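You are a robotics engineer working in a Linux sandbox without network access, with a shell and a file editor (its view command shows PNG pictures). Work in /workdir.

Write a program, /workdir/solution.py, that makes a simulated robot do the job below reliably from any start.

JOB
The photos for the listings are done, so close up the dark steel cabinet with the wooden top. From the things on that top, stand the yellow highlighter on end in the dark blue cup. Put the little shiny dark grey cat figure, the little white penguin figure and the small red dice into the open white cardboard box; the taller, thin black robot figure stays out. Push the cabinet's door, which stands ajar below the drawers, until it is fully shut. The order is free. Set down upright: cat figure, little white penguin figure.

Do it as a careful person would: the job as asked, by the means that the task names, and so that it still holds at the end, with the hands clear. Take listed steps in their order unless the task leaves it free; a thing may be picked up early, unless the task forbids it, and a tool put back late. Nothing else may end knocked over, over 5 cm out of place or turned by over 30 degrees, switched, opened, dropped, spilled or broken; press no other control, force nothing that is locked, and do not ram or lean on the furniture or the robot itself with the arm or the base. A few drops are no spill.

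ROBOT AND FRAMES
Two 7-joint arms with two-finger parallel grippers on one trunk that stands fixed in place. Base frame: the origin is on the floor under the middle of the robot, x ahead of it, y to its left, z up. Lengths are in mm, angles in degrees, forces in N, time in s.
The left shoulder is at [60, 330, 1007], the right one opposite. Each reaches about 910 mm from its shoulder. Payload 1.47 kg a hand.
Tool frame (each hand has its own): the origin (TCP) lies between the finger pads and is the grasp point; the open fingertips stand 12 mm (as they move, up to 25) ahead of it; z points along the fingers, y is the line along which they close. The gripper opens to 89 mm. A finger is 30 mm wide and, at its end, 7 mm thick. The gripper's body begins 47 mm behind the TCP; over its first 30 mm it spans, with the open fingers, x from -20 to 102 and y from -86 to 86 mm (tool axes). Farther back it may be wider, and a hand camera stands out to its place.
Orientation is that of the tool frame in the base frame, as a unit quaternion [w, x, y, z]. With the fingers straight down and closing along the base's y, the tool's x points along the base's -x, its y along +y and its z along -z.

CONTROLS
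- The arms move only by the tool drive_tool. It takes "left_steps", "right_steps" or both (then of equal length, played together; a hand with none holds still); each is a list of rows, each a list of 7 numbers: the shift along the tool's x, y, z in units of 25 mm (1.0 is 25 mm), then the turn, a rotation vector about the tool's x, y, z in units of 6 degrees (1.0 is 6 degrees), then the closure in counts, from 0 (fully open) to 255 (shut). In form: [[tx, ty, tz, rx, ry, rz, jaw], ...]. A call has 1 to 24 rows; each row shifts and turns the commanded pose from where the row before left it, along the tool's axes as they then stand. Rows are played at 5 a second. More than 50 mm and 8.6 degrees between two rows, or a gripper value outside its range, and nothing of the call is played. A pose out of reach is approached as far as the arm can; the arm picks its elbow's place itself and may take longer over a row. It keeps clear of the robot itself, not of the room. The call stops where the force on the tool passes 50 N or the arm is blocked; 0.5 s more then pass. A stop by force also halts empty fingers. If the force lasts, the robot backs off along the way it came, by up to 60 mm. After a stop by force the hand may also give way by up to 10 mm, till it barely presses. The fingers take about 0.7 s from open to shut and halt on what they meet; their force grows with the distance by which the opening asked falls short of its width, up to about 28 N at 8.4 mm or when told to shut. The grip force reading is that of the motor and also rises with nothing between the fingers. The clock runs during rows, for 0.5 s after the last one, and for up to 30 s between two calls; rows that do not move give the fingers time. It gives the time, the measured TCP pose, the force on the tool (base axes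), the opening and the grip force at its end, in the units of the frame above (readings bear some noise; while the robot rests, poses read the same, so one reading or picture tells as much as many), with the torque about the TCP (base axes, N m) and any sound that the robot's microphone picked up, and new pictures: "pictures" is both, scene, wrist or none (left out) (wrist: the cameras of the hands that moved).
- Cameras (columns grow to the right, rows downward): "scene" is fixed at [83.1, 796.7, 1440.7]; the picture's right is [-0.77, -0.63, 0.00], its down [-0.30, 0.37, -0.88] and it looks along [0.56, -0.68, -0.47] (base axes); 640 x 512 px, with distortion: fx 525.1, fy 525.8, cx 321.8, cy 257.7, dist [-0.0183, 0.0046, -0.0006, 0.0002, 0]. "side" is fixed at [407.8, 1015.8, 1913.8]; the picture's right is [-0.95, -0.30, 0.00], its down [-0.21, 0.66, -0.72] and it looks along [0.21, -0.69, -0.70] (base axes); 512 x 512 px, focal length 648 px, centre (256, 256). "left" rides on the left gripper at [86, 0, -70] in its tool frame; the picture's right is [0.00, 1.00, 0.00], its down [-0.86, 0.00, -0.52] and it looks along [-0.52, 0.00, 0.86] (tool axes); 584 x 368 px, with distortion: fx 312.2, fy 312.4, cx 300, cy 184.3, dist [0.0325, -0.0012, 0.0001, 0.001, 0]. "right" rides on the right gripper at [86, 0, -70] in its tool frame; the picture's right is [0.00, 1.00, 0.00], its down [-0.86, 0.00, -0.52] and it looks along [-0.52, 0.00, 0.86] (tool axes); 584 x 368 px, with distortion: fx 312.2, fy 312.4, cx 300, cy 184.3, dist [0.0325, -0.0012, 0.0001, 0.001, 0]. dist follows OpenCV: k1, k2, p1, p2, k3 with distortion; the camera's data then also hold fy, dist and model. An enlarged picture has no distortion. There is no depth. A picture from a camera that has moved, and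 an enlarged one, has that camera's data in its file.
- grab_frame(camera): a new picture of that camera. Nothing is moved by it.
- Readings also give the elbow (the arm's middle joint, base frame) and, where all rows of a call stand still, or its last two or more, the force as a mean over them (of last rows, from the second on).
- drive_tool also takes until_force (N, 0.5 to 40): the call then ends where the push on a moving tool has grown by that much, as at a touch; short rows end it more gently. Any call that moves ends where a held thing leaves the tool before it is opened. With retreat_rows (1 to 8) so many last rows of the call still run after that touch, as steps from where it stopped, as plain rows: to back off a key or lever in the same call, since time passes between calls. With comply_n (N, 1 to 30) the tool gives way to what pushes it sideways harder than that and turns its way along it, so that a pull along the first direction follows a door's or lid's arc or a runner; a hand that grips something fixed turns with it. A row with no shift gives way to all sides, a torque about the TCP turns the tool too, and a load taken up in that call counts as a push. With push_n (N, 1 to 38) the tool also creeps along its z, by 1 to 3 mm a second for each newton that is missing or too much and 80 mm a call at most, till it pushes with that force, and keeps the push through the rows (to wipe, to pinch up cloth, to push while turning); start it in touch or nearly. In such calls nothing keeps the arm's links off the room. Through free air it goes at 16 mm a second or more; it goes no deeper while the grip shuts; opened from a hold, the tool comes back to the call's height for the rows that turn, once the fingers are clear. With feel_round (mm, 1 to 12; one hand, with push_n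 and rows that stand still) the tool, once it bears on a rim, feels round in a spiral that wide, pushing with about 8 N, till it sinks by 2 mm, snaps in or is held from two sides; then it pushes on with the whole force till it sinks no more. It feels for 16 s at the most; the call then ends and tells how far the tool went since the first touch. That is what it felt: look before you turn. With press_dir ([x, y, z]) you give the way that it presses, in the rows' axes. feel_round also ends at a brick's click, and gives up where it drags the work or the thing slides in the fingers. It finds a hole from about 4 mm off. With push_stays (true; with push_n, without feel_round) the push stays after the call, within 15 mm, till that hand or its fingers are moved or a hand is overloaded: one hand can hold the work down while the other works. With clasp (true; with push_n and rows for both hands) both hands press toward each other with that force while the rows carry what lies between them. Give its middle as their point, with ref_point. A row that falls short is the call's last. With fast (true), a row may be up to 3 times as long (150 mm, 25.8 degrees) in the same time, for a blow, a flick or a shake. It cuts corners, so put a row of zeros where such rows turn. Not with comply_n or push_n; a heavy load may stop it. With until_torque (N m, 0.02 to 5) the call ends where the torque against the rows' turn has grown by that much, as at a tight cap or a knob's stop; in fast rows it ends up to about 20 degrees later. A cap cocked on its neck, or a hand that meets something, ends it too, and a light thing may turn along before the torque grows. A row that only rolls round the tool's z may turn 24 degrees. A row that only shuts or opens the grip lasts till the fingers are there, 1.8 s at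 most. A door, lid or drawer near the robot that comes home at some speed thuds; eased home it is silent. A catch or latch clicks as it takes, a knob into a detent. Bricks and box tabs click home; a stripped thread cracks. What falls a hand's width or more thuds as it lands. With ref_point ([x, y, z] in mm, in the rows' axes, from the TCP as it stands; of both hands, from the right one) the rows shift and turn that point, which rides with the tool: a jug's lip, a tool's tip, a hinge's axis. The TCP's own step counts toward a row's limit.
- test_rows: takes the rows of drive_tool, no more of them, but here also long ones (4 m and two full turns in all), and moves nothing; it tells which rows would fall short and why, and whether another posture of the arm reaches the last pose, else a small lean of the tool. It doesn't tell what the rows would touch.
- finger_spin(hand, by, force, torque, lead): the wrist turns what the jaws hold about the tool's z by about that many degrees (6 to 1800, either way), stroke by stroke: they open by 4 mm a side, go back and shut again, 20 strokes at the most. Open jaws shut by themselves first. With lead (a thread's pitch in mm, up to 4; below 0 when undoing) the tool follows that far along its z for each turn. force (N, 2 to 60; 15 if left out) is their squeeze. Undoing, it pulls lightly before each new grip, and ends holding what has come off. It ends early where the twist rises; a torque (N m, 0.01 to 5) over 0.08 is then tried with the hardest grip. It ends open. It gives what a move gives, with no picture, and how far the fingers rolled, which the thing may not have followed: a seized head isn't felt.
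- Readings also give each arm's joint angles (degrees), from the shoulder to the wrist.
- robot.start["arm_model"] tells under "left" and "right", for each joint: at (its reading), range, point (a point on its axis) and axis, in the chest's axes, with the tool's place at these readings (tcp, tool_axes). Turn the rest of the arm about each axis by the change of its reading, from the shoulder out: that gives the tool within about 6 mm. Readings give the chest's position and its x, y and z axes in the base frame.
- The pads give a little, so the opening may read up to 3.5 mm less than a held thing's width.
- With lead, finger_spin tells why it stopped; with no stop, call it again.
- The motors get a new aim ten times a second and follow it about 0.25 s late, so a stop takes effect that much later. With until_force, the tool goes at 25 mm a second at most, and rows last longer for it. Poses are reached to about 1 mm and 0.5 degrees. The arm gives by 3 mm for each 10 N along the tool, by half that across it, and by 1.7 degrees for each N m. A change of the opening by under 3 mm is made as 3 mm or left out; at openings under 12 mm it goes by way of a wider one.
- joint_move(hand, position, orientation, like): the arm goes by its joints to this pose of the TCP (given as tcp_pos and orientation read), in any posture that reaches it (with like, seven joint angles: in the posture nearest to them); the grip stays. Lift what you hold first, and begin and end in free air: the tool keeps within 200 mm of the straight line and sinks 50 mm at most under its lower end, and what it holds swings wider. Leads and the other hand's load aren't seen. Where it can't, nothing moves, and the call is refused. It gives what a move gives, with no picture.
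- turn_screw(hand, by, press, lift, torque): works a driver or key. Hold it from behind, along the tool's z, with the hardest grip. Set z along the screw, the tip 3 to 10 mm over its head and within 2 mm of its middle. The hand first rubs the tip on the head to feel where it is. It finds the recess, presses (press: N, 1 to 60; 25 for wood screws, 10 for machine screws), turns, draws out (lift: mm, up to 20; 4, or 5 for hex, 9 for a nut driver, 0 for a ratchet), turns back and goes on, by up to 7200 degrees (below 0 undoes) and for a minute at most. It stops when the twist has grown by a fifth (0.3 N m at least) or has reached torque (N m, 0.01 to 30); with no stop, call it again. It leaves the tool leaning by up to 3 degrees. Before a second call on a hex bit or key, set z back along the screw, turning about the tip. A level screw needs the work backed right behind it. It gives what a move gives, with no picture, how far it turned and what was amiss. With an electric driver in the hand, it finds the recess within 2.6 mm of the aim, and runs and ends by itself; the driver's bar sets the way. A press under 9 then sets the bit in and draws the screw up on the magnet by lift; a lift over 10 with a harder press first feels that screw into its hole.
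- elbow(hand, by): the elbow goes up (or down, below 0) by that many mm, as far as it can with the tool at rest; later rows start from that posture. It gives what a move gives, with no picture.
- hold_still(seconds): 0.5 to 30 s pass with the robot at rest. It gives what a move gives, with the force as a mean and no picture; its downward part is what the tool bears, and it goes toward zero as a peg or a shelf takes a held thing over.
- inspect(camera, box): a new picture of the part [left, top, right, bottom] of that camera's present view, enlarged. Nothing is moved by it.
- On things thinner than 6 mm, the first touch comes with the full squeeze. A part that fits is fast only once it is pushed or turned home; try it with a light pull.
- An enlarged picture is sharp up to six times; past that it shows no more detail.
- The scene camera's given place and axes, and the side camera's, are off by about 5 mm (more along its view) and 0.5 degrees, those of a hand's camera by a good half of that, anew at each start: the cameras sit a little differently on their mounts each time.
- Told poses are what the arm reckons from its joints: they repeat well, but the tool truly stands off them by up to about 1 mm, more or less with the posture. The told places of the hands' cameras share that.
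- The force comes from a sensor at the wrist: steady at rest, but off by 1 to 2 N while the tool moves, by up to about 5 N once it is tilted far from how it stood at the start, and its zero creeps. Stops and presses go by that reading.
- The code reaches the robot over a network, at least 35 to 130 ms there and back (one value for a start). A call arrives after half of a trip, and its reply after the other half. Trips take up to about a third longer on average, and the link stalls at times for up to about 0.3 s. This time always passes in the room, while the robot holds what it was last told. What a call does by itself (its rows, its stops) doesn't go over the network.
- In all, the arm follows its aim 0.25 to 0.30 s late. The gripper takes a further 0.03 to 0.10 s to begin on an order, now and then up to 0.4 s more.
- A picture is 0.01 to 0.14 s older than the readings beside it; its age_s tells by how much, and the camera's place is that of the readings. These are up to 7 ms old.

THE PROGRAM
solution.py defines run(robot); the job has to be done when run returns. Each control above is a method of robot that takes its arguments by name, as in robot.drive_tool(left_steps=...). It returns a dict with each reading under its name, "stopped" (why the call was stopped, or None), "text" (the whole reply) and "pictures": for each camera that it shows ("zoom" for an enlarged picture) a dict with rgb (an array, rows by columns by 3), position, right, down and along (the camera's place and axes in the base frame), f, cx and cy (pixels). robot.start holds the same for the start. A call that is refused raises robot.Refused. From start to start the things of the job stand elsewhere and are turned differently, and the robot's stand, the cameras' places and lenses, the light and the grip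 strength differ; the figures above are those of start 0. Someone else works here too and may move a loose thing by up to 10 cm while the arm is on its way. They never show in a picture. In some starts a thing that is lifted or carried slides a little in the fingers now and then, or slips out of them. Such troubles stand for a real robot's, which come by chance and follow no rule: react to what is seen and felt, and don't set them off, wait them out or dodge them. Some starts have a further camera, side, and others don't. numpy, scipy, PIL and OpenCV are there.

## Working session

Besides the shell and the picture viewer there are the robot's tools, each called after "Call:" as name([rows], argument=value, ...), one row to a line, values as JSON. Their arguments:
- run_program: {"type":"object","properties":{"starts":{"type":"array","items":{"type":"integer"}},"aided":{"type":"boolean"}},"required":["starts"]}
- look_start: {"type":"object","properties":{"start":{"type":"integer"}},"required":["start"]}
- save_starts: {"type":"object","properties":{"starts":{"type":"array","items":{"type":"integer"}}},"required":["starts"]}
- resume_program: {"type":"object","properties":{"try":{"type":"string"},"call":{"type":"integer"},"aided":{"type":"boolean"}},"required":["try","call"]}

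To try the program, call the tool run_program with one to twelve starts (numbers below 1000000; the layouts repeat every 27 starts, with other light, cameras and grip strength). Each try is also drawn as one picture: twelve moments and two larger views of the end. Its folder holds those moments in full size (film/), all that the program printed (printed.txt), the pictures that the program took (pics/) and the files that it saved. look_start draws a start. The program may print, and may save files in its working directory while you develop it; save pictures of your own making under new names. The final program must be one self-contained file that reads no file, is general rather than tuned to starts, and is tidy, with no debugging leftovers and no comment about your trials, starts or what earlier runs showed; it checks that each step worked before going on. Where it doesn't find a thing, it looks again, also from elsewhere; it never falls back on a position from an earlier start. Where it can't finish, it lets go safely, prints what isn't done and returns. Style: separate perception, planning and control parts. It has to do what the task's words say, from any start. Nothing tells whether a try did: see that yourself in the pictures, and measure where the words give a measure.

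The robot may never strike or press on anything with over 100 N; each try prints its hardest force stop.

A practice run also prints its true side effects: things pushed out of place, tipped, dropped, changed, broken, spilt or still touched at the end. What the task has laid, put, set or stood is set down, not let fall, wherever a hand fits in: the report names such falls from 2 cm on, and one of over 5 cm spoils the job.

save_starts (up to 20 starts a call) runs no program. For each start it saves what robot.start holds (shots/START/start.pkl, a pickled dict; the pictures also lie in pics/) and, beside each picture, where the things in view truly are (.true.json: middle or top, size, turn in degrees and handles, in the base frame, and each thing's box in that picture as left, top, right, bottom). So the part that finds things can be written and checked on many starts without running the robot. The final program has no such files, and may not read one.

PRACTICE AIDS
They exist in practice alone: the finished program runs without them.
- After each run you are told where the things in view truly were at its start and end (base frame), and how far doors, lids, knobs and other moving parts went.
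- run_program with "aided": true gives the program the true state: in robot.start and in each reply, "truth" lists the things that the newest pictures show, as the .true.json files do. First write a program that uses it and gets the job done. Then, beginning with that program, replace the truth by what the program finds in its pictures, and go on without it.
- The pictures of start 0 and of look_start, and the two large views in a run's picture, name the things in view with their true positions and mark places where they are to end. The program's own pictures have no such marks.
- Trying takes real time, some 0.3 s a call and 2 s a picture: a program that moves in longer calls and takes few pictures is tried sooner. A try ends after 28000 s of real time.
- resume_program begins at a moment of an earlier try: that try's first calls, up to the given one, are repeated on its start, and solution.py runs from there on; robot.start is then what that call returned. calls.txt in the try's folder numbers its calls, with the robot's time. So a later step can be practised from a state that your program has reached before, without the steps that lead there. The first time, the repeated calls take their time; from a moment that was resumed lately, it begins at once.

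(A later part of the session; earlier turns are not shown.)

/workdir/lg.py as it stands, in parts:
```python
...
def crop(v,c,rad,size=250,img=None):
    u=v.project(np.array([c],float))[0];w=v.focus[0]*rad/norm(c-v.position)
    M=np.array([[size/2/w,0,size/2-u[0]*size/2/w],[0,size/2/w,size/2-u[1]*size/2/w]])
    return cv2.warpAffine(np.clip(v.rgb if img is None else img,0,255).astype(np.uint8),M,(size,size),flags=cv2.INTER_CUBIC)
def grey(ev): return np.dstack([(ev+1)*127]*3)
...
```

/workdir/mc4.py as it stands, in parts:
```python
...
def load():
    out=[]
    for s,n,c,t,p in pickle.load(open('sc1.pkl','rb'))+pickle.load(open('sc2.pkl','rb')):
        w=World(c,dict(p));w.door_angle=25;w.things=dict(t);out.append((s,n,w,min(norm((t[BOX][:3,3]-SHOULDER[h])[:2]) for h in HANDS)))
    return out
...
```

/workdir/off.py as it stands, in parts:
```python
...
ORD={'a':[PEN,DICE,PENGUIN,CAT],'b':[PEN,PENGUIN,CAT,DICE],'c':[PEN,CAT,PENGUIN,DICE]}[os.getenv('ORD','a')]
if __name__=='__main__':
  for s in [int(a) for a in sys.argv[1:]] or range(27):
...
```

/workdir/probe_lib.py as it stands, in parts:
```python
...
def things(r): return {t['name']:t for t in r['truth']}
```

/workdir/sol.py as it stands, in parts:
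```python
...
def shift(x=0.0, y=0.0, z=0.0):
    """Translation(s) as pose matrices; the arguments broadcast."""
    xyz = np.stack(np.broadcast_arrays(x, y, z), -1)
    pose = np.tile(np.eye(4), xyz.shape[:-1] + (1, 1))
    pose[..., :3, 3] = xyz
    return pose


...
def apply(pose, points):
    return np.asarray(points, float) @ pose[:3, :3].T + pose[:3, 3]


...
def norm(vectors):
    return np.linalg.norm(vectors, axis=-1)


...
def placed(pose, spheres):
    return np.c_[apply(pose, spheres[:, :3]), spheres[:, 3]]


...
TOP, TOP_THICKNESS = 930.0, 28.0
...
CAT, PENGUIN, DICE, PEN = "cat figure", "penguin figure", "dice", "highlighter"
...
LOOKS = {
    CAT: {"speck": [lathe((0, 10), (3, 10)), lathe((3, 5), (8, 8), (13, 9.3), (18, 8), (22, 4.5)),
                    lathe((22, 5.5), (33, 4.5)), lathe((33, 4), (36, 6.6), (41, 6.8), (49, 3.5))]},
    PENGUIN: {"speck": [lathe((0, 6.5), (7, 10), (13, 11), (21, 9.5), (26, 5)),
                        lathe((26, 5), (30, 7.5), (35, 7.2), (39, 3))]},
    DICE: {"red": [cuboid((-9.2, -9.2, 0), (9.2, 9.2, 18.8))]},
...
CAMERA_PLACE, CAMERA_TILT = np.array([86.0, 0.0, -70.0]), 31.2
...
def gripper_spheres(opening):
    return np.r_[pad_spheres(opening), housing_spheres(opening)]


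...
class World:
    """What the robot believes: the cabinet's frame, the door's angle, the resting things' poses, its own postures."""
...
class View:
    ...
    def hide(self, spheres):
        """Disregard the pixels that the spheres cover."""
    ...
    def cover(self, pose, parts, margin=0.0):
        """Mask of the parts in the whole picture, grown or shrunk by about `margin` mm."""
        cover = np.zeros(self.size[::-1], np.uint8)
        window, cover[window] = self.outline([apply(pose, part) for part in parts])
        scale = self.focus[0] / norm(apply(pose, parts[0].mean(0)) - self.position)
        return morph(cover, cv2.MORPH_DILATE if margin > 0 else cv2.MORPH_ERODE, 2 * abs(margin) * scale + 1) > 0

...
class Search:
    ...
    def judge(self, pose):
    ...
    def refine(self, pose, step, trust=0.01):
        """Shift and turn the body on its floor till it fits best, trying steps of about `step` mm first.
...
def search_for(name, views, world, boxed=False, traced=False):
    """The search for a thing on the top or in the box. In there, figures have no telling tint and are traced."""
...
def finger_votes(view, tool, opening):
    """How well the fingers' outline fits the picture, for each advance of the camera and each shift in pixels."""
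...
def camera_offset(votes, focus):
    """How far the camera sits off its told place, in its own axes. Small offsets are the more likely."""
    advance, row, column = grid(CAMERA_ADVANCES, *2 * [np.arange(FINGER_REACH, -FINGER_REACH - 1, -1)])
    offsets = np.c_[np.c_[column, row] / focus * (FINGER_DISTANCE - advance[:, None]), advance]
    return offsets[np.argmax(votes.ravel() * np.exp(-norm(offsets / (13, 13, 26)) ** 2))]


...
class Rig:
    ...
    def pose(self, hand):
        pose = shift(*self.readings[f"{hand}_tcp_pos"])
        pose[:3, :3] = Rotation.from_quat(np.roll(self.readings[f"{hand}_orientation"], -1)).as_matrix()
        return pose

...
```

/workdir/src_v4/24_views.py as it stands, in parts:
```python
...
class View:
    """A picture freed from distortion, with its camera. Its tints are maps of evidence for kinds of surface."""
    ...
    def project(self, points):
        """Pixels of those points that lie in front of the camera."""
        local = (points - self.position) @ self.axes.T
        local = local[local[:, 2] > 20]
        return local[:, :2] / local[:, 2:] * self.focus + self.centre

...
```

Call:
run_program(starts=[400,401,402,403,404,405,406,407,408,409,410,411], aided=false)

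```text
start 400: the program ran to its end; ended at 311 s after 218 calls; force stops 0; side effects: none; picture: runs/038_start400/film.png
truly, at the start (base frame, mm): highlighter middle [652.0, 41.0, 937.0], turned -27.0 degrees; pen cup top [685.0, 458.0, 934.0], turned -110.0 degrees; little cat figure middle [853.0, 7.0, 955.0], turned 32.0 degrees; open white box top [927.0, 295.0, 933.0], turned 45.0 degrees; little penguin figure middle [779.0, 142.0, 950.0], turned 89.0 degrees; dice middle [741.0, 337.0, 939.0], turned -134.0 degrees; second cabinet door middle [434.0, -121.0, 382.0], turned to 25.0 degrees (shut 0.0, open 110.0); light tent button middle [497.0, -185.0, 1130.0], slid to -0.0 (shut 0.0, open 2.0)
truly, at the end (base frame, mm): highlighter middle [700.0, 457.0, 983.0], turned 167.0 degrees; pen cup top [685.0, 458.0, 934.0], turned -110.0 degrees; little cat figure middle [887.0, 284.0, 958.0], turned 90.0 degrees; open white box top [927.0, 295.0, 933.0], turned 45.0 degrees; little penguin figure middle [932.0, 309.0, 953.0], turned 100.0 degrees; dice middle [926.0, 267.0, 942.0], turned -175.0 degrees; second cabinet door middle [569.0, -146.0, 382.0], turned to -0.0 degrees (shut 0.0, open 110.0)
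truly, parts that move: second cabinet door turns from 0 (shut) to 110 (open) degrees: 25 at the start, -0 to 25 on the way, -0 at the end; light tent button slides from 0 (shut) to 2 (open) mm: -0 at the start, -0 to -0 on the way, -0 at the end; turntable button slides from 0 (shut) to 2 (open) mm: -0 at the start, -0 to -0 on the way, -0 at the end; turntable plate turns from 0 (shut) to 360 (open) degrees: -0 at the start, -0 to -0 on the way, -0 at the end; third cabinet shallow drawer slides from 0 (shut) to 320 (open) mm: 0 at the start, 0 to 0 on the way, 0 at the end; second cabinet shallow drawer slides from 0 (shut) to 320 (open) mm: 0 at the start, 0 to 0 on the way, 0 at the end; second cabinet tool drawer slides from 0 (shut) to 320 (open) mm: 0 at the start, 0 to 0 on the way, 0 at the end; second cabinet lowest drawer slides from 0 (shut) to 320 (open) mm: 0 at the start, 0 to 0 on the way, 0 at the end
All done.

start 401: the program ran to its end; ended at 1883 s after 1258 calls; force stops 0; side effects: none; picture: runs/038_start401/film.png
truly, at the start (base frame, mm): highlighter middle [463.0, 502.0, 937.0], turned 39.0 degrees; pen cup top [173.0, 663.0, 934.0], turned -120.0 degrees; little cat figure middle [450.0, 562.0, 955.0], turned -36.0 degrees; open white box top [318.0, 755.0, 933.0], turned -92.0 degrees; little penguin figure middle [384.0, 452.0, 950.0], turned -106.0 degrees; dice middle [353.0, 536.0, 939.0], turned 171.0 degrees; second cabinet door middle [392.0, 222.0, 382.0], turned to 25.0 degrees (shut 0.0, open 110.0); light tent button middle [483.0, 221.0, 1130.0], slid to -0.0 (shut 0.0, open 2.0); brush cup middle [173.0, 663.0, 985.0], turned -120.0 degrees; open box middle [318.0, 755.0, 960.0], turned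 -92.0 degrees; turntable button middle [654.0, 138.0, 988.0], slid to -0.0 (shut 0.0, open 2.0)
truly, at the end (base frame, mm): highlighter middle [158.0, 661.0, 983.0], turned 9.0 degrees; little cat figure middle [298.0, 803.0, 958.0], turned -141.0 degrees; open white box top [318.0, 755.0, 933.0], turned -92.0 degrees; little penguin figure middle [384.0, 452.0, 950.0], turned -106.0 degrees; dice middle [298.0, 756.0, 942.0], turned 74.0 degrees; second cabinet door middle [506.0, 299.0, 382.0], turned to -0.0 degrees (shut 0.0, open 110.0); brush cup middle [173.0, 663.0, 985.0], turned -120.0 degrees; open box middle [318.0, 755.0, 960.0], turned -92.0 degrees
truly, parts that move: second cabinet door turns from 0 (shut) to 110 (open) degrees: 25 at the start, 0 to 25 on the way, -0 at the end; light tent button slides from 0 (shut) to 2 (open) mm: -0 at the start, -0 to -0 on the way, -0 at the end; turntable button slides from 0 (shut) to 2 (open) mm: -0 at the start, -0 to -0 on the way, -0 at the end; third cabinet shallow drawer slides from 0 (shut) to 320 (open) mm: 0 at the start, 0 to 0 on the way, 0 at the end; second cabinet shallow drawer slides from 0 (shut) to 320 (open) mm: 0 at the start, 0 to 0 on the way, 0 at the end; third cabinet tool drawer slides from 0 (shut) to 320 (open) mm: 0 at the start, 0 to 0 on the way, 0 at the end; third cabinet lowest drawer slides from 0 (shut) to 320 (open) mm: 0 at the start, 0 to 0 on the way, 0 at the end; second cabinet tool drawer slides from 0 (shut) to 320 (open) mm: 0 at the start, 0 to 0 on the way, 0 at the end
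Looking again, since the highlighter is not in the hand
Looking again, since the highlighter is not in the hand
Looking again, since the penguin figure is not where it was
Looking again, since the cat figure is not in the hand
Looking again, since the cat figure is not in the hand
Looking again, since the cat figure is not in the hand
Not done: the penguin figure is not in the box as asked

start 402: the program ran to its end; ended at 417 s after 274 calls; force stops 0; side effects: none; picture: runs/038_start402/film.png
truly, at the start (base frame, mm): highlighter middle [844.0, 65.0, 937.0], turned -91.0 degrees; pen cup top [747.0, 31.0, 934.0], turned 36.0 degrees; little cat figure middle [626.0, -106.0, 955.0], turned 11.0 degrees; open white box top [868.0, 244.0, 933.0], turned 123.0 degrees; little penguin figure middle [588.0, -141.0, 950.0], turned 86.0 degrees; dice middle [665.0, 189.0, 939.0], turned -156.0 degrees; second cabinet door middle [434.0, -171.0, 382.0], turned to 25.0 degrees (shut 0.0, open 110.0); light tent button middle [497.0, -235.0, 1130.0], slid to -0.0 (shut 0.0, open 2.0); turntable button middle [560.0, -415.0, 988.0], slid to -0.0 (shut 0.0, open 2.0)
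truly, at the end (base frame, mm): highlighter middle [757.0, 45.0, 982.0], turned -109.0 degrees; pen cup top [747.0, 31.0, 934.0], turned 36.0 degrees; little cat figure middle [887.0, 217.0, 958.0], turned 40.0 degrees; open white box top [868.0, 244.0, 933.0], turned 123.0 degrees; little penguin figure middle [841.0, 268.0, 953.0], turned -138.0 degrees; dice middle [879.0, 256.0, 942.0], turned -177.0 degrees; second cabinet door middle [569.0, -197.0, 382.0], turned to -0.0 degrees (shut 0.0, open 110.0)
truly, parts that move: second cabinet door turns from 0 (shut) to 110 (open) degrees: 25 at the start, -0 to 25 on the way, -0 at the end; light tent button slides from 0 (shut) to 2 (open) mm: -0 at the start, -0 to -0 on the way, -0 at the end; turntable button slides from 0 (shut) to 2 (open) mm: -0 at the start, -0 to -0 on the way, -0 at the end; turntable plate turns from 0 (shut) to 360 (open) degrees: -0 at the start, -0 to -0 on the way, -0 at the end; third cabinet shallow drawer slides from 0 (shut) to 320 (open) mm: 0 at the start, 0 to 0 on the way, 0 at the end; second cabinet shallow drawer slides from 0 (shut) to 320 (open) mm: 0 at the start, 0 to 0 on the way, 0 at the end; second cabinet tool drawer slides from 0 (shut) to 320 (open) mm: 0 at the start, 0 to 0 on the way, 0 at the end; second cabinet lowest drawer slides from 0 (shut) to 320 (open) mm: 0 at the start, 0 to 0 on the way, 0 at the end
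All done.

start 403: the program ran to its end; ended at 369 s after 257 calls; force stops 0; side effects: none; picture: runs/038_start403/film.png
truly, at the start (base frame, mm): highlighter middle [374.0, 619.0, 937.0], turned 48.0 degrees; pen cup top [325.0, 898.0, 934.0], turned -78.0 degrees; little cat figure middle [590.0, 648.0, 955.0], turned 95.0 degrees; open white box top [452.0, 747.0, 933.0], turned 127.0 degrees; little penguin figure middle [434.0, 619.0, 950.0], turned 106.0 degrees; dice middle [258.0, 829.0, 939.0], turned -129.0 degrees; second cabinet door middle [392.0, 363.0, 382.0], turned to 25.0 degrees (shut 0.0, open 110.0); light tent button middle [483.0, 362.0, 1130.0], slid to -0.0 (shut 0.0, open 2.0); open box middle [452.0, 747.0, 960.0], turned 127.0 degrees
truly, at the end (base frame, mm): highlighter middle [338.0, 906.0, 983.0], turned -156.0 degrees; pen cup top [325.0, 898.0, 934.0], turned -78.0 degrees; little cat figure middle [433.0, 738.0, 958.0], turned 71.0 degrees; open white box top [452.0, 747.0, 933.0], turned 127.0 degrees; little penguin figure middle [429.0, 778.0, 953.0], turned 162.0 degrees; dice middle [476.0, 728.0, 942.0], turned -179.0 degrees; second cabinet door middle [506.0, 440.0, 382.0], turned to -0.0 degrees (shut 0.0, open 110.0); light tent button middle [483.0, 362.0, 1130.0], slid to -0.0 (shut 0.0, open 2.0); open box middle [452.0, 747.0, 960.0], turned 127.0 degrees
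truly, parts that move: second cabinet door turns from 0 (shut) to 110 (open) degrees: 25 at the start, 0 to 25 on the way, -0 at the end; light tent button slides from 0 (shut) to 2 (open) mm: -0 at the start, -0 to -0 on the way, -0 at the end; third cabinet shallow drawer slides from 0 (shut) to 320 (open) mm: 0 at the start, 0 to 0 on the way, 0 at the end; second cabinet shallow drawer slides from 0 (shut) to 320 (open) mm: 0 at the start, 0 to 0 on the way, 0 at the end; turntable plate turns from 0 (shut) to 360 (open) degrees: -0 at the start, -0 to -0 on the way, -0 at the end; second cabinet tool drawer slides from 0 (shut) to 320 (open) mm: 0 at the start, 0 to 0 on the way, 0 at the end; second cabinet lowest drawer slides from 0 (shut) to 320 (open) mm: 0 at the start, 0 to 0 on the way, 0 at the end; third cabinet tool drawer slides from 0 (shut) to 320 (open) mm: 0 at the start, 0 to 0 on the way, 0 at the end
All done.

start 404: the program ran to its end; ended at 368 s after 251 calls; force stops 0; side effects: none; picture: runs/038_start404/film.png
truly, at the start (base frame, mm): highlighter middle [630.0, -63.0, 937.0], turned 121.0 degrees; pen cup top [598.0, 378.0, 934.0], turned 100.0 degrees; little cat figure middle [695.0, -141.0, 955.0], turned 138.0 degrees; open white box top [777.0, 222.0, 933.0], turned -11.0 degrees; little penguin figure middle [761.0, -160.0, 950.0], turned -12.0 degrees; dice middle [592.0, 72.0, 939.0], turned -45.0 degrees; second cabinet door middle [434.0, -221.0, 382.0], turned to 25.0 degrees (shut 0.0, open 110.0); light tent button middle [497.0, -285.0, 1130.0], slid to -0.0 (shut 0.0, open 2.0); turntable button middle [560.0, -465.0, 988.0], slid to -0.0 (shut 0.0, open 2.0)
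truly, at the end (base frame, mm): highlighter middle [595.0, 390.0, 983.0], turned 105.0 degrees; pen cup top [598.0, 378.0, 934.0], turned 100.0 degrees; little cat figure middle [733.0, 208.0, 958.0], turned 166.0 degrees; open white box top [777.0, 222.0, 933.0], turned -11.0 degrees; little penguin figure middle [824.0, 204.0, 953.0], turned -3.0 degrees; dice middle [769.0, 233.0, 942.0], turned 36.0 degrees; second cabinet door middle [569.0, -247.0, 382.0], turned to -0.0 degrees (shut 0.0, open 110.0); light tent button middle [497.0, -285.0, 1130.0], slid to -0.0 (shut 0.0, open 2.0)
truly, parts that move: second cabinet door turns from 0 (shut) to 110 (open) degrees: 25 at the start, -0 to 25 on the way, -0 at the end; light tent button slides from 0 (shut) to 2 (open) mm: -0 at the start, -0 to -0 on the way, -0 at the end; turntable button slides from 0 (shut) to 2 (open) mm: -0 at the start, -0 to -0 on the way, -0 at the end; turntable plate turns from 0 (shut) to 360 (open) degrees: -0 at the start, -0 to -0 on the way, -0 at the end; third cabinet shallow drawer slides from 0 (shut) to 320 (open) mm: 0 at the start, 0 to 0 on the way, 0 at the end; second cabinet shallow drawer slides from 0 (shut) to 320 (open) mm: 0 at the start, 0 to 0 on the way, 0 at the end; second cabinet tool drawer slides from 0 (shut) to 320 (open) mm: 0 at the start, 0 to 0 on the way, 0 at the end; second cabinet lowest drawer slides from 0 (shut) to 320 (open) mm: 0 at the start, 0 to 0 on the way, 0 at the end
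Looking again, since the dice is not where it was
All done.

start 405: the program ran to its end; ended at 393 s after 275 calls; force stops 0; side effects: none; picture: runs/038_start405/film.png
truly, at the start (base frame, mm): highlighter middle [578.0, 32.0, 937.0], turned 84.0 degrees; pen cup top [673.0, 447.0, 934.0], turned 20.0 degrees; little cat figure middle [640.0, -75.0, 955.0], turned -118.0 degrees; little penguin figure middle [746.0, -67.0, 950.0], turned 51.0 degrees; dice middle [694.0, 354.0, 939.0], turned 93.0 degrees; second cabinet door middle [434.0, -121.0, 382.0], turned to 25.0 degrees (shut 0.0, open 110.0); light tent button middle [497.0, -185.0, 1130.0], slid to -0.0 (shut 0.0, open 2.0)
truly, at the end (base frame, mm): highlighter middle [677.0, 434.0, 983.0], turned -74.0 degrees; pen cup top [673.0, 447.0, 934.0], turned 20.0 degrees; little cat figure middle [920.0, 353.0, 958.0], turned -33.0 degrees; little penguin figure middle [876.0, 327.0, 953.0], turned 132.0 degrees; dice middle [916.0, 313.0, 942.0], turned -1.0 degrees; second cabinet door middle [569.0, -147.0, 382.0], turned to -0.0 degrees (shut 0.0, open 110.0)
truly, parts that move: second cabinet door turns from 0 (shut) to 110 (open) degrees: 25 at the start, -0 to 25 on the way, -0 at the end; light tent button slides from 0 (shut) to 2 (open) mm: -0 at the start, -0 to -0 on the way, -0 at the end; turntable button slides from 0 (shut) to 2 (open) mm: -0 at the start, -0 to -0 on the way, -0 at the end; turntable plate turns from 0 (shut) to 360 (open) degrees: -0 at the start, -0 to -0 on the way, -0 at the end; third cabinet shallow drawer slides from 0 (shut) to 320 (open) mm: 0 at the start, 0 to 0 on the way, 0 at the end; second cabinet shallow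 drawer slides from 0 (shut) to 320 (open) mm: 0 at the start, 0 to 0 on the way, 0 at the end; second cabinet tool drawer slides from 0 (shut) to 320 (open) mm: 0 at the start, 0 to 0 on the way, 0 at the end; second cabinet lowest drawer slides from 0 (shut) to 320 (open) mm: 0 at the start, 0 to 0 on the way, 0 at the end
Looking again, since the dice is not where it was
All done.

start 406: the program ran to its end; ended at 321 s after 230 calls; force stops 0; side effects: none; picture: runs/038_start406/film.png
truly, at the start (base frame, mm): highlighter middle [686.0, -37.0, 937.0], turned -141.0 degrees; pen cup top [595.0, 149.0, 934.0], turned -107.0 degrees; little cat figure middle [598.0, 13.0, 955.0], turned -135.0 degrees; open white box top [944.0, 197.0, 933.0], turned -180.0 degrees; little penguin figure middle [727.0, -167.0, 950.0], turned -8.0 degrees; dice middle [717.0, 155.0, 939.0], turned -79.0 degrees; second cabinet door middle [434.0, -221.0, 382.0], turned to 25.0 degrees (shut 0.0, open 110.0); light tent button middle [497.0, -285.0, 1130.0], slid to -0.0 (shut 0.0, open 2.0); brush cup middle [595.0, 149.0, 985.0], turned -107.0 degrees; turntable button middle [560.0, -465.0, 988.0], slid to -0.0 (shut 0.0, open 2.0)
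truly, at the end (base frame, mm): highlighter middle [606.0, 155.0, 983.0], turned 23.0 degrees; little cat figure middle [899.0, 174.0, 958.0], turned -140.0 degrees; open white box top [944.0, 197.0, 933.0], turned -180.0 degrees; little penguin figure middle [941.0, 177.0, 953.0], turned 26.0 degrees; dice middle [916.0, 216.0, 942.0], turned 15.0 degrees; second cabinet door middle [569.0, -246.0, 382.0], turned to -0.0 degrees (shut 0.0, open 110.0); light tent button middle [497.0, -285.0, 1130.0], slid to -0.0 (shut 0.0, open 2.0)
truly, parts that move: second cabinet door turns from 0 (shut) to 110 (open) degrees: 25 at the start, -0 to 25 on the way, -0 at the end; light tent button slides from 0 (shut) to 2 (open) mm: -0 at the start, -0 to -0 on the way, -0 at the end; turntable button slides from 0 (shut) to 2 (open) mm: -0 at the start, -0 to -0 on the way, -0 at the end; turntable plate turns from 0 (shut) to 360 (open) degrees: -0 at the start, -0 to -0 on the way, -0 at the end; third cabinet shallow drawer slides from 0 (shut) to 320 (open) mm: 0 at the start, 0 to 0 on the way, 0 at the end; second cabinet shallow drawer slides from 0 (shut) to 320 (open) mm: 0 at the start, 0 to 0 on the way, 0 at the end; second cabinet tool drawer slides from 0 (shut) to 320 (open) mm: 0 at the start, 0 to 0 on the way, 0 at the end; second cabinet lowest drawer slides from 0 (shut) to 320 (open) mm: 0 at the start, 0 to 0 on the way, 0 at the end
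All done.

start 407: the program ran to its end; ended at 384 s after 279 calls; force stops 0; side effects: none; picture: runs/038_start407/film.png
truly, at the start (base frame, mm): highlighter middle [345.0, 637.0, 937.0], turned 169.0 degrees; pen cup top [159.0, 675.0, 934.0], turned -171.0 degrees; little cat figure middle [546.0, 473.0, 955.0], turned 74.0 degrees; open white box top [399.0, 817.0, 933.0], turned 99.0 degrees; little penguin figure middle [440.0, 646.0, 950.0], turned -79.0 degrees; dice middle [278.0, 590.0, 939.0], turned -70.0 degrees; second cabinet door middle [357.0, 186.0, 382.0], turned to 25.0 degrees (shut 0.0, open 110.0); turntable button middle [619.0, 103.0, 988.0], slid to -0.0 (shut 0.0, open 2.0); brush cup middle [159.0, 675.0, 985.0], turned -171.0 degrees; light tent cord middle [587.0, 658.0, 946.0]; light tent plug middle [578.0, 791.0, 1060.0], turned -45.0 degrees; turntable plate middle [686.0, 170.0, 1020.0], turned to -0.0 degrees (shut 0.0, open 360.0); photo turntable middle [686.0, 170.0, 975.0], turned -45.0 degrees; open box middle [399.0, 817.0, 960.0], turned 99.0 degrees
truly, at the end (base frame, mm): highlighter middle [153.0, 657.0, 983.0], turned 101.0 degrees; pen cup top [159.0, 675.0, 934.0], turned -171.0 degrees; little cat figure middle [406.0, 766.0, 958.0], turned 143.0 degrees; open white box top [399.0, 817.0, 933.0], turned 99.0 degrees; little penguin figure middle [393.0, 857.0, 953.0], turned -133.0 degrees; dice middle [414.0, 809.0, 942.0], turned -119.0 degrees; second cabinet door middle [470.0, 263.0, 382.0], turned to -0.0 degrees (shut 0.0, open 110.0); brush cup middle [159.0, 675.0, 985.0], turned -171.0 degrees; third cabinet shallow drawer middle [119.0, 817.0, 813.0], slid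 to 0.0 (shut 0.0, open 320.0); little robot figure middle [211.0, 920.0, 968.0], turned -135.0 degrees; open box middle [399.0, 817.0, 960.0], turned 99.0 degrees
truly, parts that move: second cabinet door turns from 0 (shut) to 110 (open) degrees: 25 at the start, -0 to 25 on the way, -0 at the end; turntable button slides from 0 (shut) to 2 (open) mm: -0 at the start, -0 to -0 on the way, -0 at the end; turntable plate turns from 0 (shut) to 360 (open) degrees: -0 at the start, -0 to -0 on the way, -0 at the end; third cabinet shallow drawer slides from 0 (shut) to 320 (open) mm: 0 at the start, 0 to 0 on the way, 0 at the end; second cabinet shallow drawer slides from 0 (shut) to 320 (open) mm: 0 at the start, 0 to 0 on the way, 0 at the end; third cabinet tool drawer slides from 0 (shut) to 320 (open) mm: 0 at the start, 0 to 0 on the way, 0 at the end; second cabinet tool drawer slides from 0 (shut) to 320 (open) mm: 0 at the start, 0 to 0 on the way, 0 at the end; third cabinet lowest drawer slides from 0 (shut) to 320 (open) mm: 0 at the start, 0 to 0 on the way, 0 at the end
Looking again, since the dice is not in the hand
All done.

start 408: the program ran to its end; ended at 501 s after 366 calls; force stops 0; side effects: none; picture: runs/038_start408/film.png
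truly, at the start (base frame, mm): highlighter middle [477.0, 639.0, 937.0], turned 37.0 degrees; little cat figure middle [619.0, 612.0, 955.0], turned 48.0 degrees; open white box top [389.0, 760.0, 933.0], turned 53.0 degrees; little penguin figure middle [558.0, 550.0, 950.0], turned -87.0 degrees; dice middle [348.0, 584.0, 939.0], turned 32.0 degrees; second cabinet door middle [392.0, 292.0, 382.0], turned to 25.0 degrees (shut 0.0, open 110.0); light tent button middle [483.0, 292.0, 1130.0], slid to -0.0 (shut 0.0, open 2.0); turntable button middle [654.0, 209.0, 988.0], slid to -0.0 (shut 0.0, open 2.0)
truly, at the end (base frame, mm): highlighter middle [285.0, 861.0, 981.0], turned 53.0 degrees; little cat figure middle [392.0, 735.0, 958.0], turned 122.0 degrees; open white box top [390.0, 760.0, 933.0], turned 53.0 degrees; little penguin figure middle [413.0, 792.0, 953.0], turned 20.0 degrees; dice middle [372.0, 773.0, 942.0], turned -38.0 degrees; second cabinet door middle [506.0, 370.0, 382.0], turned to -0.0 degrees (shut 0.0, open 110.0); open box middle [390.0, 760.0, 960.0], turned 53.0 degrees; brush cup middle [294.0, 870.0, 985.0], turned 126.0 degrees
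truly, parts that move: second cabinet door turns from 0 (shut) to 110 (open) degrees: 25 at the start, 0 to 25 on the way, -0 at the end; light tent button slides from 0 (shut) to 2 (open) mm: -0 at the start, -0 to -0 on the way, -0 at the end; turntable button slides from 0 (shut) to 2 (open) mm: -0 at the start, -0 to -0 on the way, -0 at the end; turntable plate turns from 0 (shut) to 360 (open) degrees: -0 at the start, -0 to -0 on the way, -0 at the end; third cabinet shallow drawer slides from 0 (shut) to 320 (open) mm: 0 at the start, 0 to 0 on the way, 0 at the end; second cabinet shallow drawer slides from 0 (shut) to 320 (open) mm: 0 at the start, 0 to 0 on the way, 0 at the end; second cabinet tool drawer slides from 0 (shut) to 320 (open) mm: 0 at the start, 0 to 0 on the way, 0 at the end; second cabinet lowest drawer slides from 0 (shut) to 320 (open) mm: 0 at the start, 0 to 0 on the way, 0 at the end
Looking again, since the cat figure is not in the hand
All done.

start 409: the program ran to its end; ended at 361 s after 241 calls; force stops 0; side effects: none; picture: runs/038_start409/film.png
truly, at the start (base frame, mm): highlighter middle [643.0, -29.0, 937.0], turned -165.0 degrees; pen cup top [847.0, 296.0, 934.0], turned -103.0 degrees; little cat figure middle [724.0, -124.0, 955.0], turned 22.0 degrees; open white box top [812.0, 109.0, 933.0], turned 169.0 degrees; little penguin figure middle [616.0, -128.0, 950.0], turned -11.0 degrees; dice middle [682.0, 294.0, 939.0], turned 170.0 degrees; second cabinet door middle [484.0, -171.0, 382.0], turned to 25.0 degrees (shut 0.0, open 110.0); light tent button middle [547.0, -235.0, 1130.0], slid to -0.0 (shut 0.0, open 2.0)
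truly, at the end (base frame, mm): highlighter middle [851.0, 294.0, 983.0], turned 71.0 degrees; pen cup top [847.0, 296.0, 934.0], turned -103.0 degrees; little cat figure middle [853.0, 84.0, 958.0], turned 36.0 degrees; open white box top [812.0, 109.0, 933.0], turned 169.0 degrees; little penguin figure middle [832.0, 118.0, 953.0], turned 73.0 degrees; dice middle [795.0, 102.0, 942.0], turned 140.0 degrees; second cabinet door middle [619.0, -197.0, 382.0], turned to -0.0 degrees (shut 0.0, open 110.0)
truly, parts that move: second cabinet door turns from 0 (shut) to 110 (open) degrees: 25 at the start, -0 to 25 on the way, -0 at the end; light tent button slides from 0 (shut) to 2 (open) mm: -0 at the start, -0 to -0 on the way, -0 at the end; turntable plate turns from 0 (shut) to 360 (open) degrees: -0 at the start, -0 to -0 on the way, -0 at the end; third cabinet shallow drawer slides from 0 (shut) to 320 (open) mm: 0 at the start, 0 to 0 on the way, 0 at the end; second cabinet shallow drawer slides from 0 (shut) to 320 (open) mm: 0 at the start, 0 to 0 on the way, 0 at the end; second cabinet tool drawer slides from 0 (shut) to 320 (open) mm: 0 at the start, 0 to 0 on the way, 0 at the end; second cabinet lowest drawer slides from 0 (shut) to 320 (open) mm: 0 at the start, 0 to 0 on the way, 0 at the end; third cabinet tool drawer slides from 0 (shut) to 320 (open) mm: 0 at the start, 0 to 0 on the way, 0 at the end
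All done.

start 410: the program ran to its end; ended at 451 s after 323 calls; force stops 0; side effects: none; picture: runs/038_start410/film.png
truly, at the start (base frame, mm): highlighter middle [406.0, 635.0, 937.0], turned 30.0 degrees; pen cup top [267.0, 703.0, 934.0], turned 25.0 degrees; little cat figure middle [499.0, 682.0, 955.0], turned -40.0 degrees; open white box top [316.0, 883.0, 933.0], turned 111.0 degrees; little penguin figure middle [415.0, 436.0, 950.0], turned 89.0 degrees; dice middle [371.0, 726.0, 939.0], turned 111.0 degrees; second cabinet door middle [357.0, 257.0, 382.0], turned to 25.0 degrees (shut 0.0, open 110.0); light tent button middle [448.0, 257.0, 1130.0], slid to -0.0 (shut 0.0, open 2.0)
truly, at the end (base frame, mm): highlighter middle [262.0, 683.0, 983.0], turned 84.0 degrees; little cat figure middle [290.0, 896.0, 958.0], turned 110.0 degrees; open white box top [316.0, 883.0, 933.0], turned 111.0 degrees; little penguin figure middle [330.0, 848.0, 953.0], turned 161.0 degrees; dice middle [334.0, 891.0, 942.0], turned 95.0 degrees; second cabinet door middle [470.0, 334.0, 382.0], turned to -0.0 degrees (shut 0.0, open 110.0); brush cup middle [267.0, 703.0, 985.0], turned 25.0 degrees
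truly, parts that move: second cabinet door turns from 0 (shut) to 110 (open) degrees: 25 at the start, 0 to 25 on the way, -0 at the end; light tent button slides from 0 (shut) to 2 (open) mm: -0 at the start, -0 to -0 on the way, -0 at the end; third cabinet shallow drawer slides from 0 (shut) to 320 (open) mm: 0 at the start, 0 to 0 on the way, 0 at the end; second cabinet shallow drawer slides from 0 (shut) to 320 (open) mm: 0 at the start, 0 to 0 on the way, 0 at the end; second cabinet tool drawer slides from 0 (shut) to 320 (open) mm: 0 at the start, 0 to 0 on the way, 0 at the end; second cabinet lowest drawer slides from 0 (shut) to 320 (open) mm: 0 at the start, 0 to 0 on the way, 0 at the end; third cabinet tool drawer slides from 0 (shut) to 320 (open) mm: 0 at the start, 0 to 0 on the way, 0 at the end; third cabinet lowest drawer slides from 0 (shut) to 320 (open) mm: 0 at the start, 0 to 0 on the way, 0 at the end
Looking again, since the highlighter is not in the hand
All done.

start 411: the program ran to its end; ended at 829 s after 585 calls; force stops 0; side effects: none; picture: runs/038_start411/film.png
truly, at the start (base frame, mm): highlighter middle [583.0, -244.0, 937.0], turned -86.0 degrees; pen cup top [850.0, -77.0, 934.0], turned -158.0 degrees; little cat figure middle [753.0, -365.0, 955.0], turned 47.0 degrees; open white box top [804.0, 89.0, 933.0], turned 86.0 degrees; little penguin figure middle [647.0, -284.0, 950.0], turned -132.0 degrees; dice middle [712.0, -92.0, 939.0], turned -55.0 degrees; second cabinet door middle [434.0, -421.0, 382.0], turned to 25.0 degrees (shut 0.0, open 110.0); light tent button middle [497.0, -485.0, 1130.0], slid to -0.0 (shut 0.0, open 2.0)
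truly, at the end (base frame, mm): highlighter middle [860.0, -59.0, 983.0], turned -78.0 degrees; little cat figure middle [814.0, 143.0, 958.0], turned 149.0 degrees; open white box top [811.0, 91.0, 933.0], turned 83.0 degrees; little penguin figure middle [806.0, 55.0, 953.0], turned 104.0 degrees; dice middle [816.0, 98.0, 942.0], turned -5.0 degrees; second cabinet door middle [569.0, -447.0, 382.0], turned to -0.0 degrees (shut 0.0, open 110.0); light tent button middle [497.0, -485.0, 1130.0], slid to -0.0 (shut 0.0, open 2.0)
truly, parts that move: second cabinet door turns from 0 (shut) to 110 (open) degrees: 25 at the start, -0 to 25 on the way, -0 at the end; light tent button slides from 0 (shut) to 2 (open) mm: -0 at the start, -0 to -0 on the way, -0 at the end; third cabinet shallow drawer slides from 0 (shut) to 320 (open) mm: 0 at the start, 0 to 0 on the way, 0 at the end; turntable button slides from 0 (shut) to 2 (open) mm: -0 at the start, -0 to -0 on the way, -0 at the end; turntable plate turns from 0 (shut) to 360 (open) degrees: -0 at the start, -0 to -0 on the way, -0 at the end; second cabinet shallow drawer slides from 0 (shut) to 320 (open) mm: 0 at the start, 0 to 0 on the way, 0 at the end; second cabinet tool drawer slides from 0 (shut) to 320 (open) mm: 0 at the start, 0 to 0 on the way, 0 at the end; second cabinet lowest drawer slides from 0 (shut) to 320 (open) mm: 0 at the start, 0 to 0 on the way, 0 at the end
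Looking again, since the dice is not where it was
Looking again, since the penguin figure is not in the hand
Looking again, since the penguin figure is not in the hand
Looking again, since the penguin figure is not in the hand
Looking again, since the penguin figure is not in the hand
Looking again, since the cat figure is not in the hand
All done.
```

```bash
cd /workdir && cat runs/038_start401/pics/000_left.json | head -c 600; echo; cat src/24_views.py; cat > t73.py <<'E'
from lg import *
import json,os
def pic(p):
    d=json.load(open(p[:-4]+'.json')); d['rgb']=cv2.cvtColor(cv2.imread(p),cv2.COLOR_BGR2RGB); return d
def pics(run): return sorted(glob.glob(f'/workdir/runs/{run}/pics/*.png'),key=lambda p:int(os.path.basename(p).split('_')[0]))
if __name__=='__main__':
    ims=[]; c=np.array([384,452,950.])
    for p in pics('038_start401'):
        v=View(pic(p)); u=v.project(c[None])
        if len(u) and 10<u[0,0]<v.rgb.shape[1]-10 and 10<u[0,1]<v.rgb.shape[0]-10:
            im=crop(v,c,70,230).copy(); cv2.putText(im,os.path.basename(p)[:-4]+' %.0f'%norm(c-v.position),(3,14),0,0.5,(255,0,0),1); ims.append(im)
        if len(ims)==24: break
    cv2.imwrite('v.png',cv2.cvtColor(np.vstack([np.hstack(ims[i:i+6]) for i in range(0,24,6)]),cv2.COLOR_RGB2BGR))
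E
OMP_NUM_THREADS=1 python3 t73.py
```

```text
{"position": [66.3, 608.7, 1345.1], "right": [0.0, 1.0, -0.0002], "down": [0.8558, 0.0001, 0.5175], "along": [0.5175, -0.0001, -0.8557], "f": 312.2, "cx": 300.0, "cy": 184.3, "fy": 312.4, "dist": [0.0325, -0.0012, 0.0001, 0.001, 0], "model": "radial", "age_s": 0.038}
# ======================================================================================
# PERCEPTION
# ======================================================================================

# ---- Pictures, and what their pixels say.

def ramp(value, against, in_favour):
    """Evidence that runs from -1 to +1."""
    return np.clip(2 * (value - against) / (in_favour - against) - 1, -1, 1).astype(np.float32)


def morph(image, operation, size):
    size = 2 * int(size / 2) + 1
    return cv2.morphologyEx(image, operation, np.ones((size, size), np.uint8))


def slopes(image):
    return cv2.Sobel(image, -1, 1, 0, scale=1 / 8), cv2.Sobel(image, -1, 0, 1, scale=1 / 8)


def tracer(mask):
    """Weights (xx, xy, yy) that sum up the edges of a view along the mask's outline."""
    x, y = slopes(cv2.GaussianBlur(mask.astype(np.float32), (0, 0), 0.9))
    return cv2.merge([x * x, 2 * x * y, y * y]) / (np.hypot(x, y)[..., None] + 1e-6)


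class View:
    """A picture freed from distortion, with its camera. Its tints are maps of evidence for kinds of surface."""

    def __init__(self, picture):
        self.position = np.array(picture["position"], float)
        self.axes = np.array([picture[key] for key in ("right", "down", "along")])
        self.focus = np.array([picture["f"], picture.get("fy", picture["f"])])
        self.centre = np.array([picture["cx"], picture["cy"]])
        self.scale = picture["f"] / max(self.position[2] - TOP, 60)  # pixels to the mm, at the most, on the top
        lens = np.eye(3)
        lens[[0, 1], [0, 1]], lens[:2, 2] = self.focus, self.centre
        self.size = np.array(picture["rgb"].shape[1::-1])
        maps = cv2.initUndistortRectifyMap(lens, np.array(picture.get("dist", np.zeros(5))), None, lens,
                                           tuple(self.size.tolist()), cv2.CV_32FC1)
        self.rgb = cv2.remap(picture["rgb"].astype(np.float32), *maps, cv2.INTER_LINEAR,
                             borderMode=cv2.BORDER_REPLICATE)
        self.clear = np.all([(m > 2) & (m < end - 3) for m, end in zip(maps, self.size)], 0)
        self.read_tints()

    def read_tints(self):
        """Colour ratios relative to the wood's; they hardly change with the light or in shadow."""
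        logs = np.log(cv2.GaussianBlur(self.rgb, (0, 0), 0.8) + 6)
        red, green, blue = logs.transpose(2, 0, 1)
        woody = (np.abs(red - green - 0.27) < 0.15) & (np.abs(red - blue - 0.8) < 0.3) & (red > 4.3)
        wood = np.median(logs[woody], 0) if woody.mean() > 0.02 else np.log([170, 130, 76], dtype=np.float32)
        red, green, blue = (logs - wood).transpose(2, 0, 1)
        bluish, greenish = blue - red, green - red
        self.light = (red + green + blue) / 3
        ground = morph(np.maximum(cv2.GaussianBlur(bluish, (0, 0), 2), -0.05), cv2.MORPH_OPEN, 36 * self.scale)
        black = np.minimum(ramp(morph(self.light, cv2.MORPH_BLACKHAT, 36 * self.scale), 0.7, 1.2),
                           ramp(greenish, 0.4, 0.2))
        speck = np.maximum(ramp(bluish - ground, 0.15, 0.5), black)
        yellow = np.minimum(ramp(green - blue + 0.5 * np.minimum(green, 0), 0.2, 0.65),
                            ramp(abs(greenish - 0.3), 0.5, 0.3))
        murk = np.minimum(ramp(self.light, -1.4, -1.9), 0)
        self.tints = {
            "wood": np.min([ramp(np.abs(bluish), 0.55, 0.35), ramp(greenish, 0.8, 0.5),
                            ramp(self.light, -1.6, -1.2)], 0),
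            "plain": np.maximum(np.minimum(ramp(bluish, 0.25, 0.55), ramp(blue - green, -0.35, -0.05)), murk),
            "speck": np.maximum(speck, np.minimum(yellow, 0)) * (1 + ramp(ground, 0.45, 0.3)) / 2,
            "yellow": np.maximum(yellow, np.minimum(speck, 0)),
            "red": np.maximum(morph(ramp(greenish, -0.12, -0.45), cv2.MORPH_CLOSE, 4 * self.scale),
                              np.minimum(speck, 0)),
            "pink": morph(ramp(greenish, 0.15, -0.1), cv2.MORPH_CLOSE, 4 * self.scale),
            "blue": np.maximum(ramp(blue - green, 0.55, 0.85), murk),
            "green": ramp(green - blue + wood[1] - wood[2], 0.3, 0.6),
            "ridge": 2 + 2 * ramp(morph(blue, cv2.MORPH_TOPHAT, 5 * self.scale + 4), 0.04, 0.3),
        }

    def project(self, points):
        """Pixels of those points that lie in front of the camera."""
        local = (points - self.position) @ self.axes.T
        local = local[local[:, 2] > 20]
        return local[:, :2] / local[:, 2:] * self.focus + self.centre

    def point_at(self, pixel, height):
        ray = np.append((pixel - self.centre) / self.focus, 1) @ self.axes
        return self.position + ray * (height - self.position[2]) / ray[2]

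    def hide(self, spheres):
        """Disregard the pixels that the spheres cover."""
        mask = np.zeros(self.size[::-1], np.uint8)
        depth = (spheres[:, :3] - self.position) @ self.axes[2]
        spheres, depth = spheres[depth > spheres[:, 3] + 20], depth[depth > spheres[:, 3] + 20]
        radii = self.focus[0] * (spheres[:, 3] + 1) * norm(spheres[:, :3] - self.position) / depth ** 2
        for (u, v), radius in zip(self.project(spheres[:, :3]), radii):
            cv2.circle(mask, (int(u), int(v)), int(radius) + 2, 1, -1)
        self.clear &= mask == 0

    def outline(self, parts):
        """The window of the picture that convex parts lie in, and their mask in it."""
        hulls = [pixels for pixels in map(self.project, parts) if len(pixels)]
        every = np.concatenate(hulls) if hulls else np.zeros((1, 2))
        low = np.clip(every.min(0) - 3, 0, self.size - 1).astype(int)
        high = np.clip(every.max(0) + 5, low + 1, self.size).astype(int)
        mask = np.zeros((high - low)[::-1], np.uint8)
        for pixels in hulls:
            cv2.fillConvexPoly(mask, cv2.convexHull(((pixels - low) * 16).astype(np.int32)), 1, shift=4)
        return (slice(low[1], high[1]), slice(low[0], high[0])), mask

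    def cover(self, pose, parts, margin=0.0):
        """Mask of the parts in the whole picture, grown or shrunk by about `margin` mm."""
        cover = np.zeros(self.size[::-1], np.uint8)
        window, cover[window] = self.outline([apply(pose, part) for part in parts])
        scale = self.focus[0] / norm(apply(pose, parts[0].mean(0)) - self.position)
        return morph(cover, cv2.MORPH_DILATE if margin > 0 else cv2.MORPH_ERODE, 2 * abs(margin) * scale + 1) > 0

    def roughness(self, within):
        """Evidence for a body with crisp edges on the smooth floor of the box."""
        grey = cv2.GaussianBlur(np.sqrt(self.rgb.mean(2) + 4), (0, 0), 1.2)
        bends = np.sqrt(sum(cv2.Sobel(grey, -1, *order) ** 2 for order in ((2, 0), (1, 1), (1, 1), (0, 2))))
        bends = cv2.GaussianBlur(bends, (0, 0), 1.2)
        bends = np.where(within, bends / np.median(bends), 0)
        solid = morph(morph(bends, cv2.MORPH_CLOSE, 10 * self.scale), cv2.MORPH_OPEN, 6 * self.scale + 3)
        return ramp(solid, 1.5, 3.5)

    def edges(self):
        """Evidence for a crisp edge, as a quadratic form (xx, xy, yy) in the direction across it."""
        fine = cv2.GaussianBlur(np.sqrt(self.rgb + 4), (0, 0), 1.0)
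        x, y = slopes(fine - cv2.GaussianBlur(fine, (0, 0), 4))
        form = np.dstack([(x * x).mean(2), (x * y).mean(2), (y * y).mean(2)])
        strength = form[..., :1] + form[..., 2:]
        form = cv2.GaussianBlur(form / (strength + 0.08 ** 2 + 3 * np.median(strength)), (0, 0), 0.8)
        return 4 * form - np.float32([1.2, 0, 1.2])
```

View /workdir/v.png

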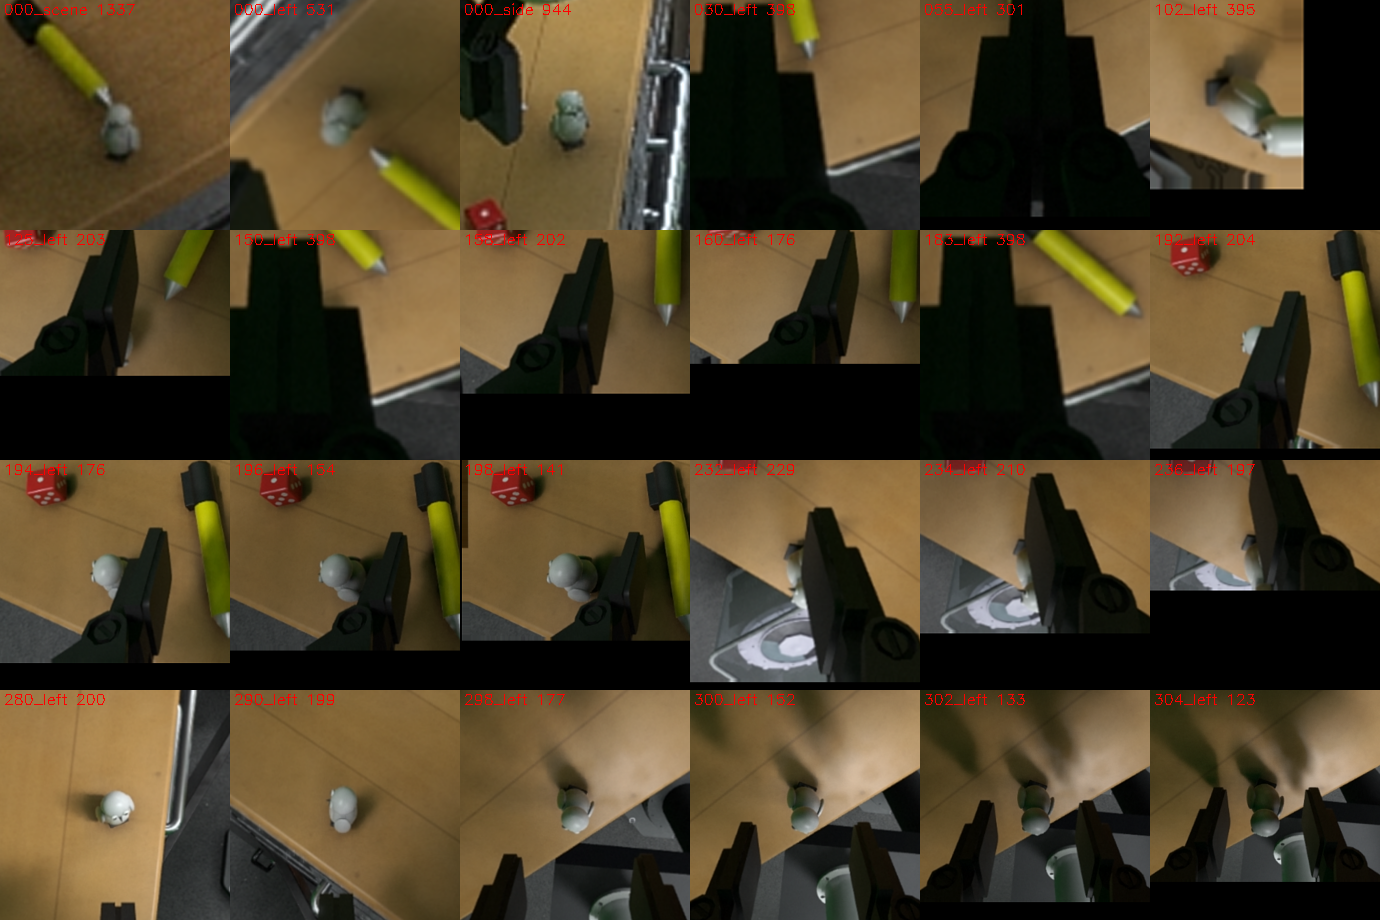

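```bash
cd /workdir && sed -n '/^def viewpoints/,$p' src/36_door.py; cat > t74.py <<'E'
from t73 import *
L=log(28,2345); cab=L['views'][-1]['cabinet']
w=World(cab,{}); w.things={PENGUIN:shift(384,452,TOP),CAT:shift(450,562,TOP)}
print(apply(np.linalg.inv(cab),[384,452,930]))
for n in (298,300,302,304):
    p=pic(f'runs/038_start401/pics/{n}_left.png'); v=View(p)
    tool=np.eye(4); c,s=np.cos(np.radians(CAMERA_TILT)),np.sin(np.radians(CAMERA_TILT))
    R=np.array([[0,1,0],[-c,0,-s],[-s,0,c]]); tool[:3,:3]=v.axes.T@R; tool[:3,3]=v.position-tool[:3,:3]@CAMERA_PLACE
    off=camera_offset(finger_votes(v,tool,46.5),v.focus); v.position+=off@v.axes
    v.hide(placed(tool,gripper_spheres(46.5)))
    se=search_for(PENGUIN,[v],w); j=se.judge(w.things[PENGUIN]); f=se.refine(w.things[PENGUIN],4,0.3)
    print(n,off,np.round(j[1:],2),np.array([round(float(x),2) for x in f[1:]]).tolist(),f.pose[:3,3]-w.things[PENGUIN][:3,3])
    ev=se.witnesses[0][1]['speck']; cc=np.array([384,452,950.])
    m=v.cover(f.pose,LOOKS[PENGUIN]['speck']); g=grey(ev); g[m^(cv2.erode(m.astype(np.uint8),np.ones((3,3)))>0)]=(255,0,0)
    ims=globals().setdefault('ims',[]); ims.append(np.vstack([crop(v,cc,50,300),crop(v,cc,50,300,g)]))
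cv2.imwrite('v.png',cv2.cvtColor(np.hstack(ims),cv2.COLOR_RGB2BGR))
E
OMP_NUM_THREADS=1 python3 t74.py
```

```text
def viewpoints(space, target, distance, slant, aside=0.0, raised=0.0):
    """Postures in which the hand's camera looks at the target, the best first.

    The camera is to be about `distance` away, with the target `slant` degrees from straight below it and `raised`
    degrees above the picture's middle. It faces away from the shoulder, turned by about `aside` degrees.
    The box and the cup should not stand in the line of sight.
    """
    outward = heading(target - SHOULDER[space.hand])
    yaw, lean, scale = grid(np.arange(-100, 101, 20), np.arange(-30, 66, 10), (0.85, 1, 1.2, 1.5))
    aim = CAMERA_PLACE + distance * scale[:, None] * turn("y", raised - CAMERA_TILT)[:3, 2]
    tools = shift(*target) @ turn("z", outward + yaw) @ leaning(lean + CAMERA_TILT - raised) @ shift(*-aim.T)
    cost = ((yaw - aside) / 35) ** 2 + ((lean - slant) / 15) ** 2 + (np.log(scale) / 0.2) ** 2
    sight = carried(shift(*target) @ turn("z", outward + yaw) @ leaning(lean), beads((0, 0, -40), (0, 0, -150), 0, 5))
    cost += np.interp(least_gap(space.containers, sight, np.zeros(1)), (3, 20), (12, 0))
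    reach = wrist_distance(space.hand, tools)
    cost += shortfall(-reach, -590, -635) + shortfall(reach, 280, 190)
    keep = np.flatnonzero(np.isfinite(cost))
    cost[keep] += 2 * shortfall(gripper_gap(tools[keep], FULL_OPENING, space.obstacles + [space.carcass], 50.0), 50, 25)
    keep = np.argsort(cost)[:min(40, np.isfinite(cost).sum())]
    extra, postures, _ = space.postures(tools[keep])
    return postures[np.argsort(cost[keep] + extra)[:np.isfinite(extra).sum()]]


[  30.5 -124.7  930. ]
298 [ 0.  -1.5 -4. ] [1253.4    1.     0.2    0.9    0.9] [1263.43, 1.0, 0.27, 0.93, 0.93] [-0.2 -0.4  0. ]
300 [ 0.4 -1.5 -4. ] [1851.8    1.     0.1    0.9    0.9] [1851.8, 1.0, 0.1, 0.95, 0.95] [0. 0. 0.]
302 [ 0.4 -1.5 -4. ] [2361.8    1.    -0.5    0.9    0.9] [2573.18, 1.0, -0.49, 0.95, 0.95] [ 4.1 -0.4  0. ]
304 [ 0.4 -1.2 -4. ] [2680.4    1.    -0.8    0.8    0.8] [3248.43, 1.0, -0.7, 0.96, 0.96] [ 9.2 -0.6  0. ]
```

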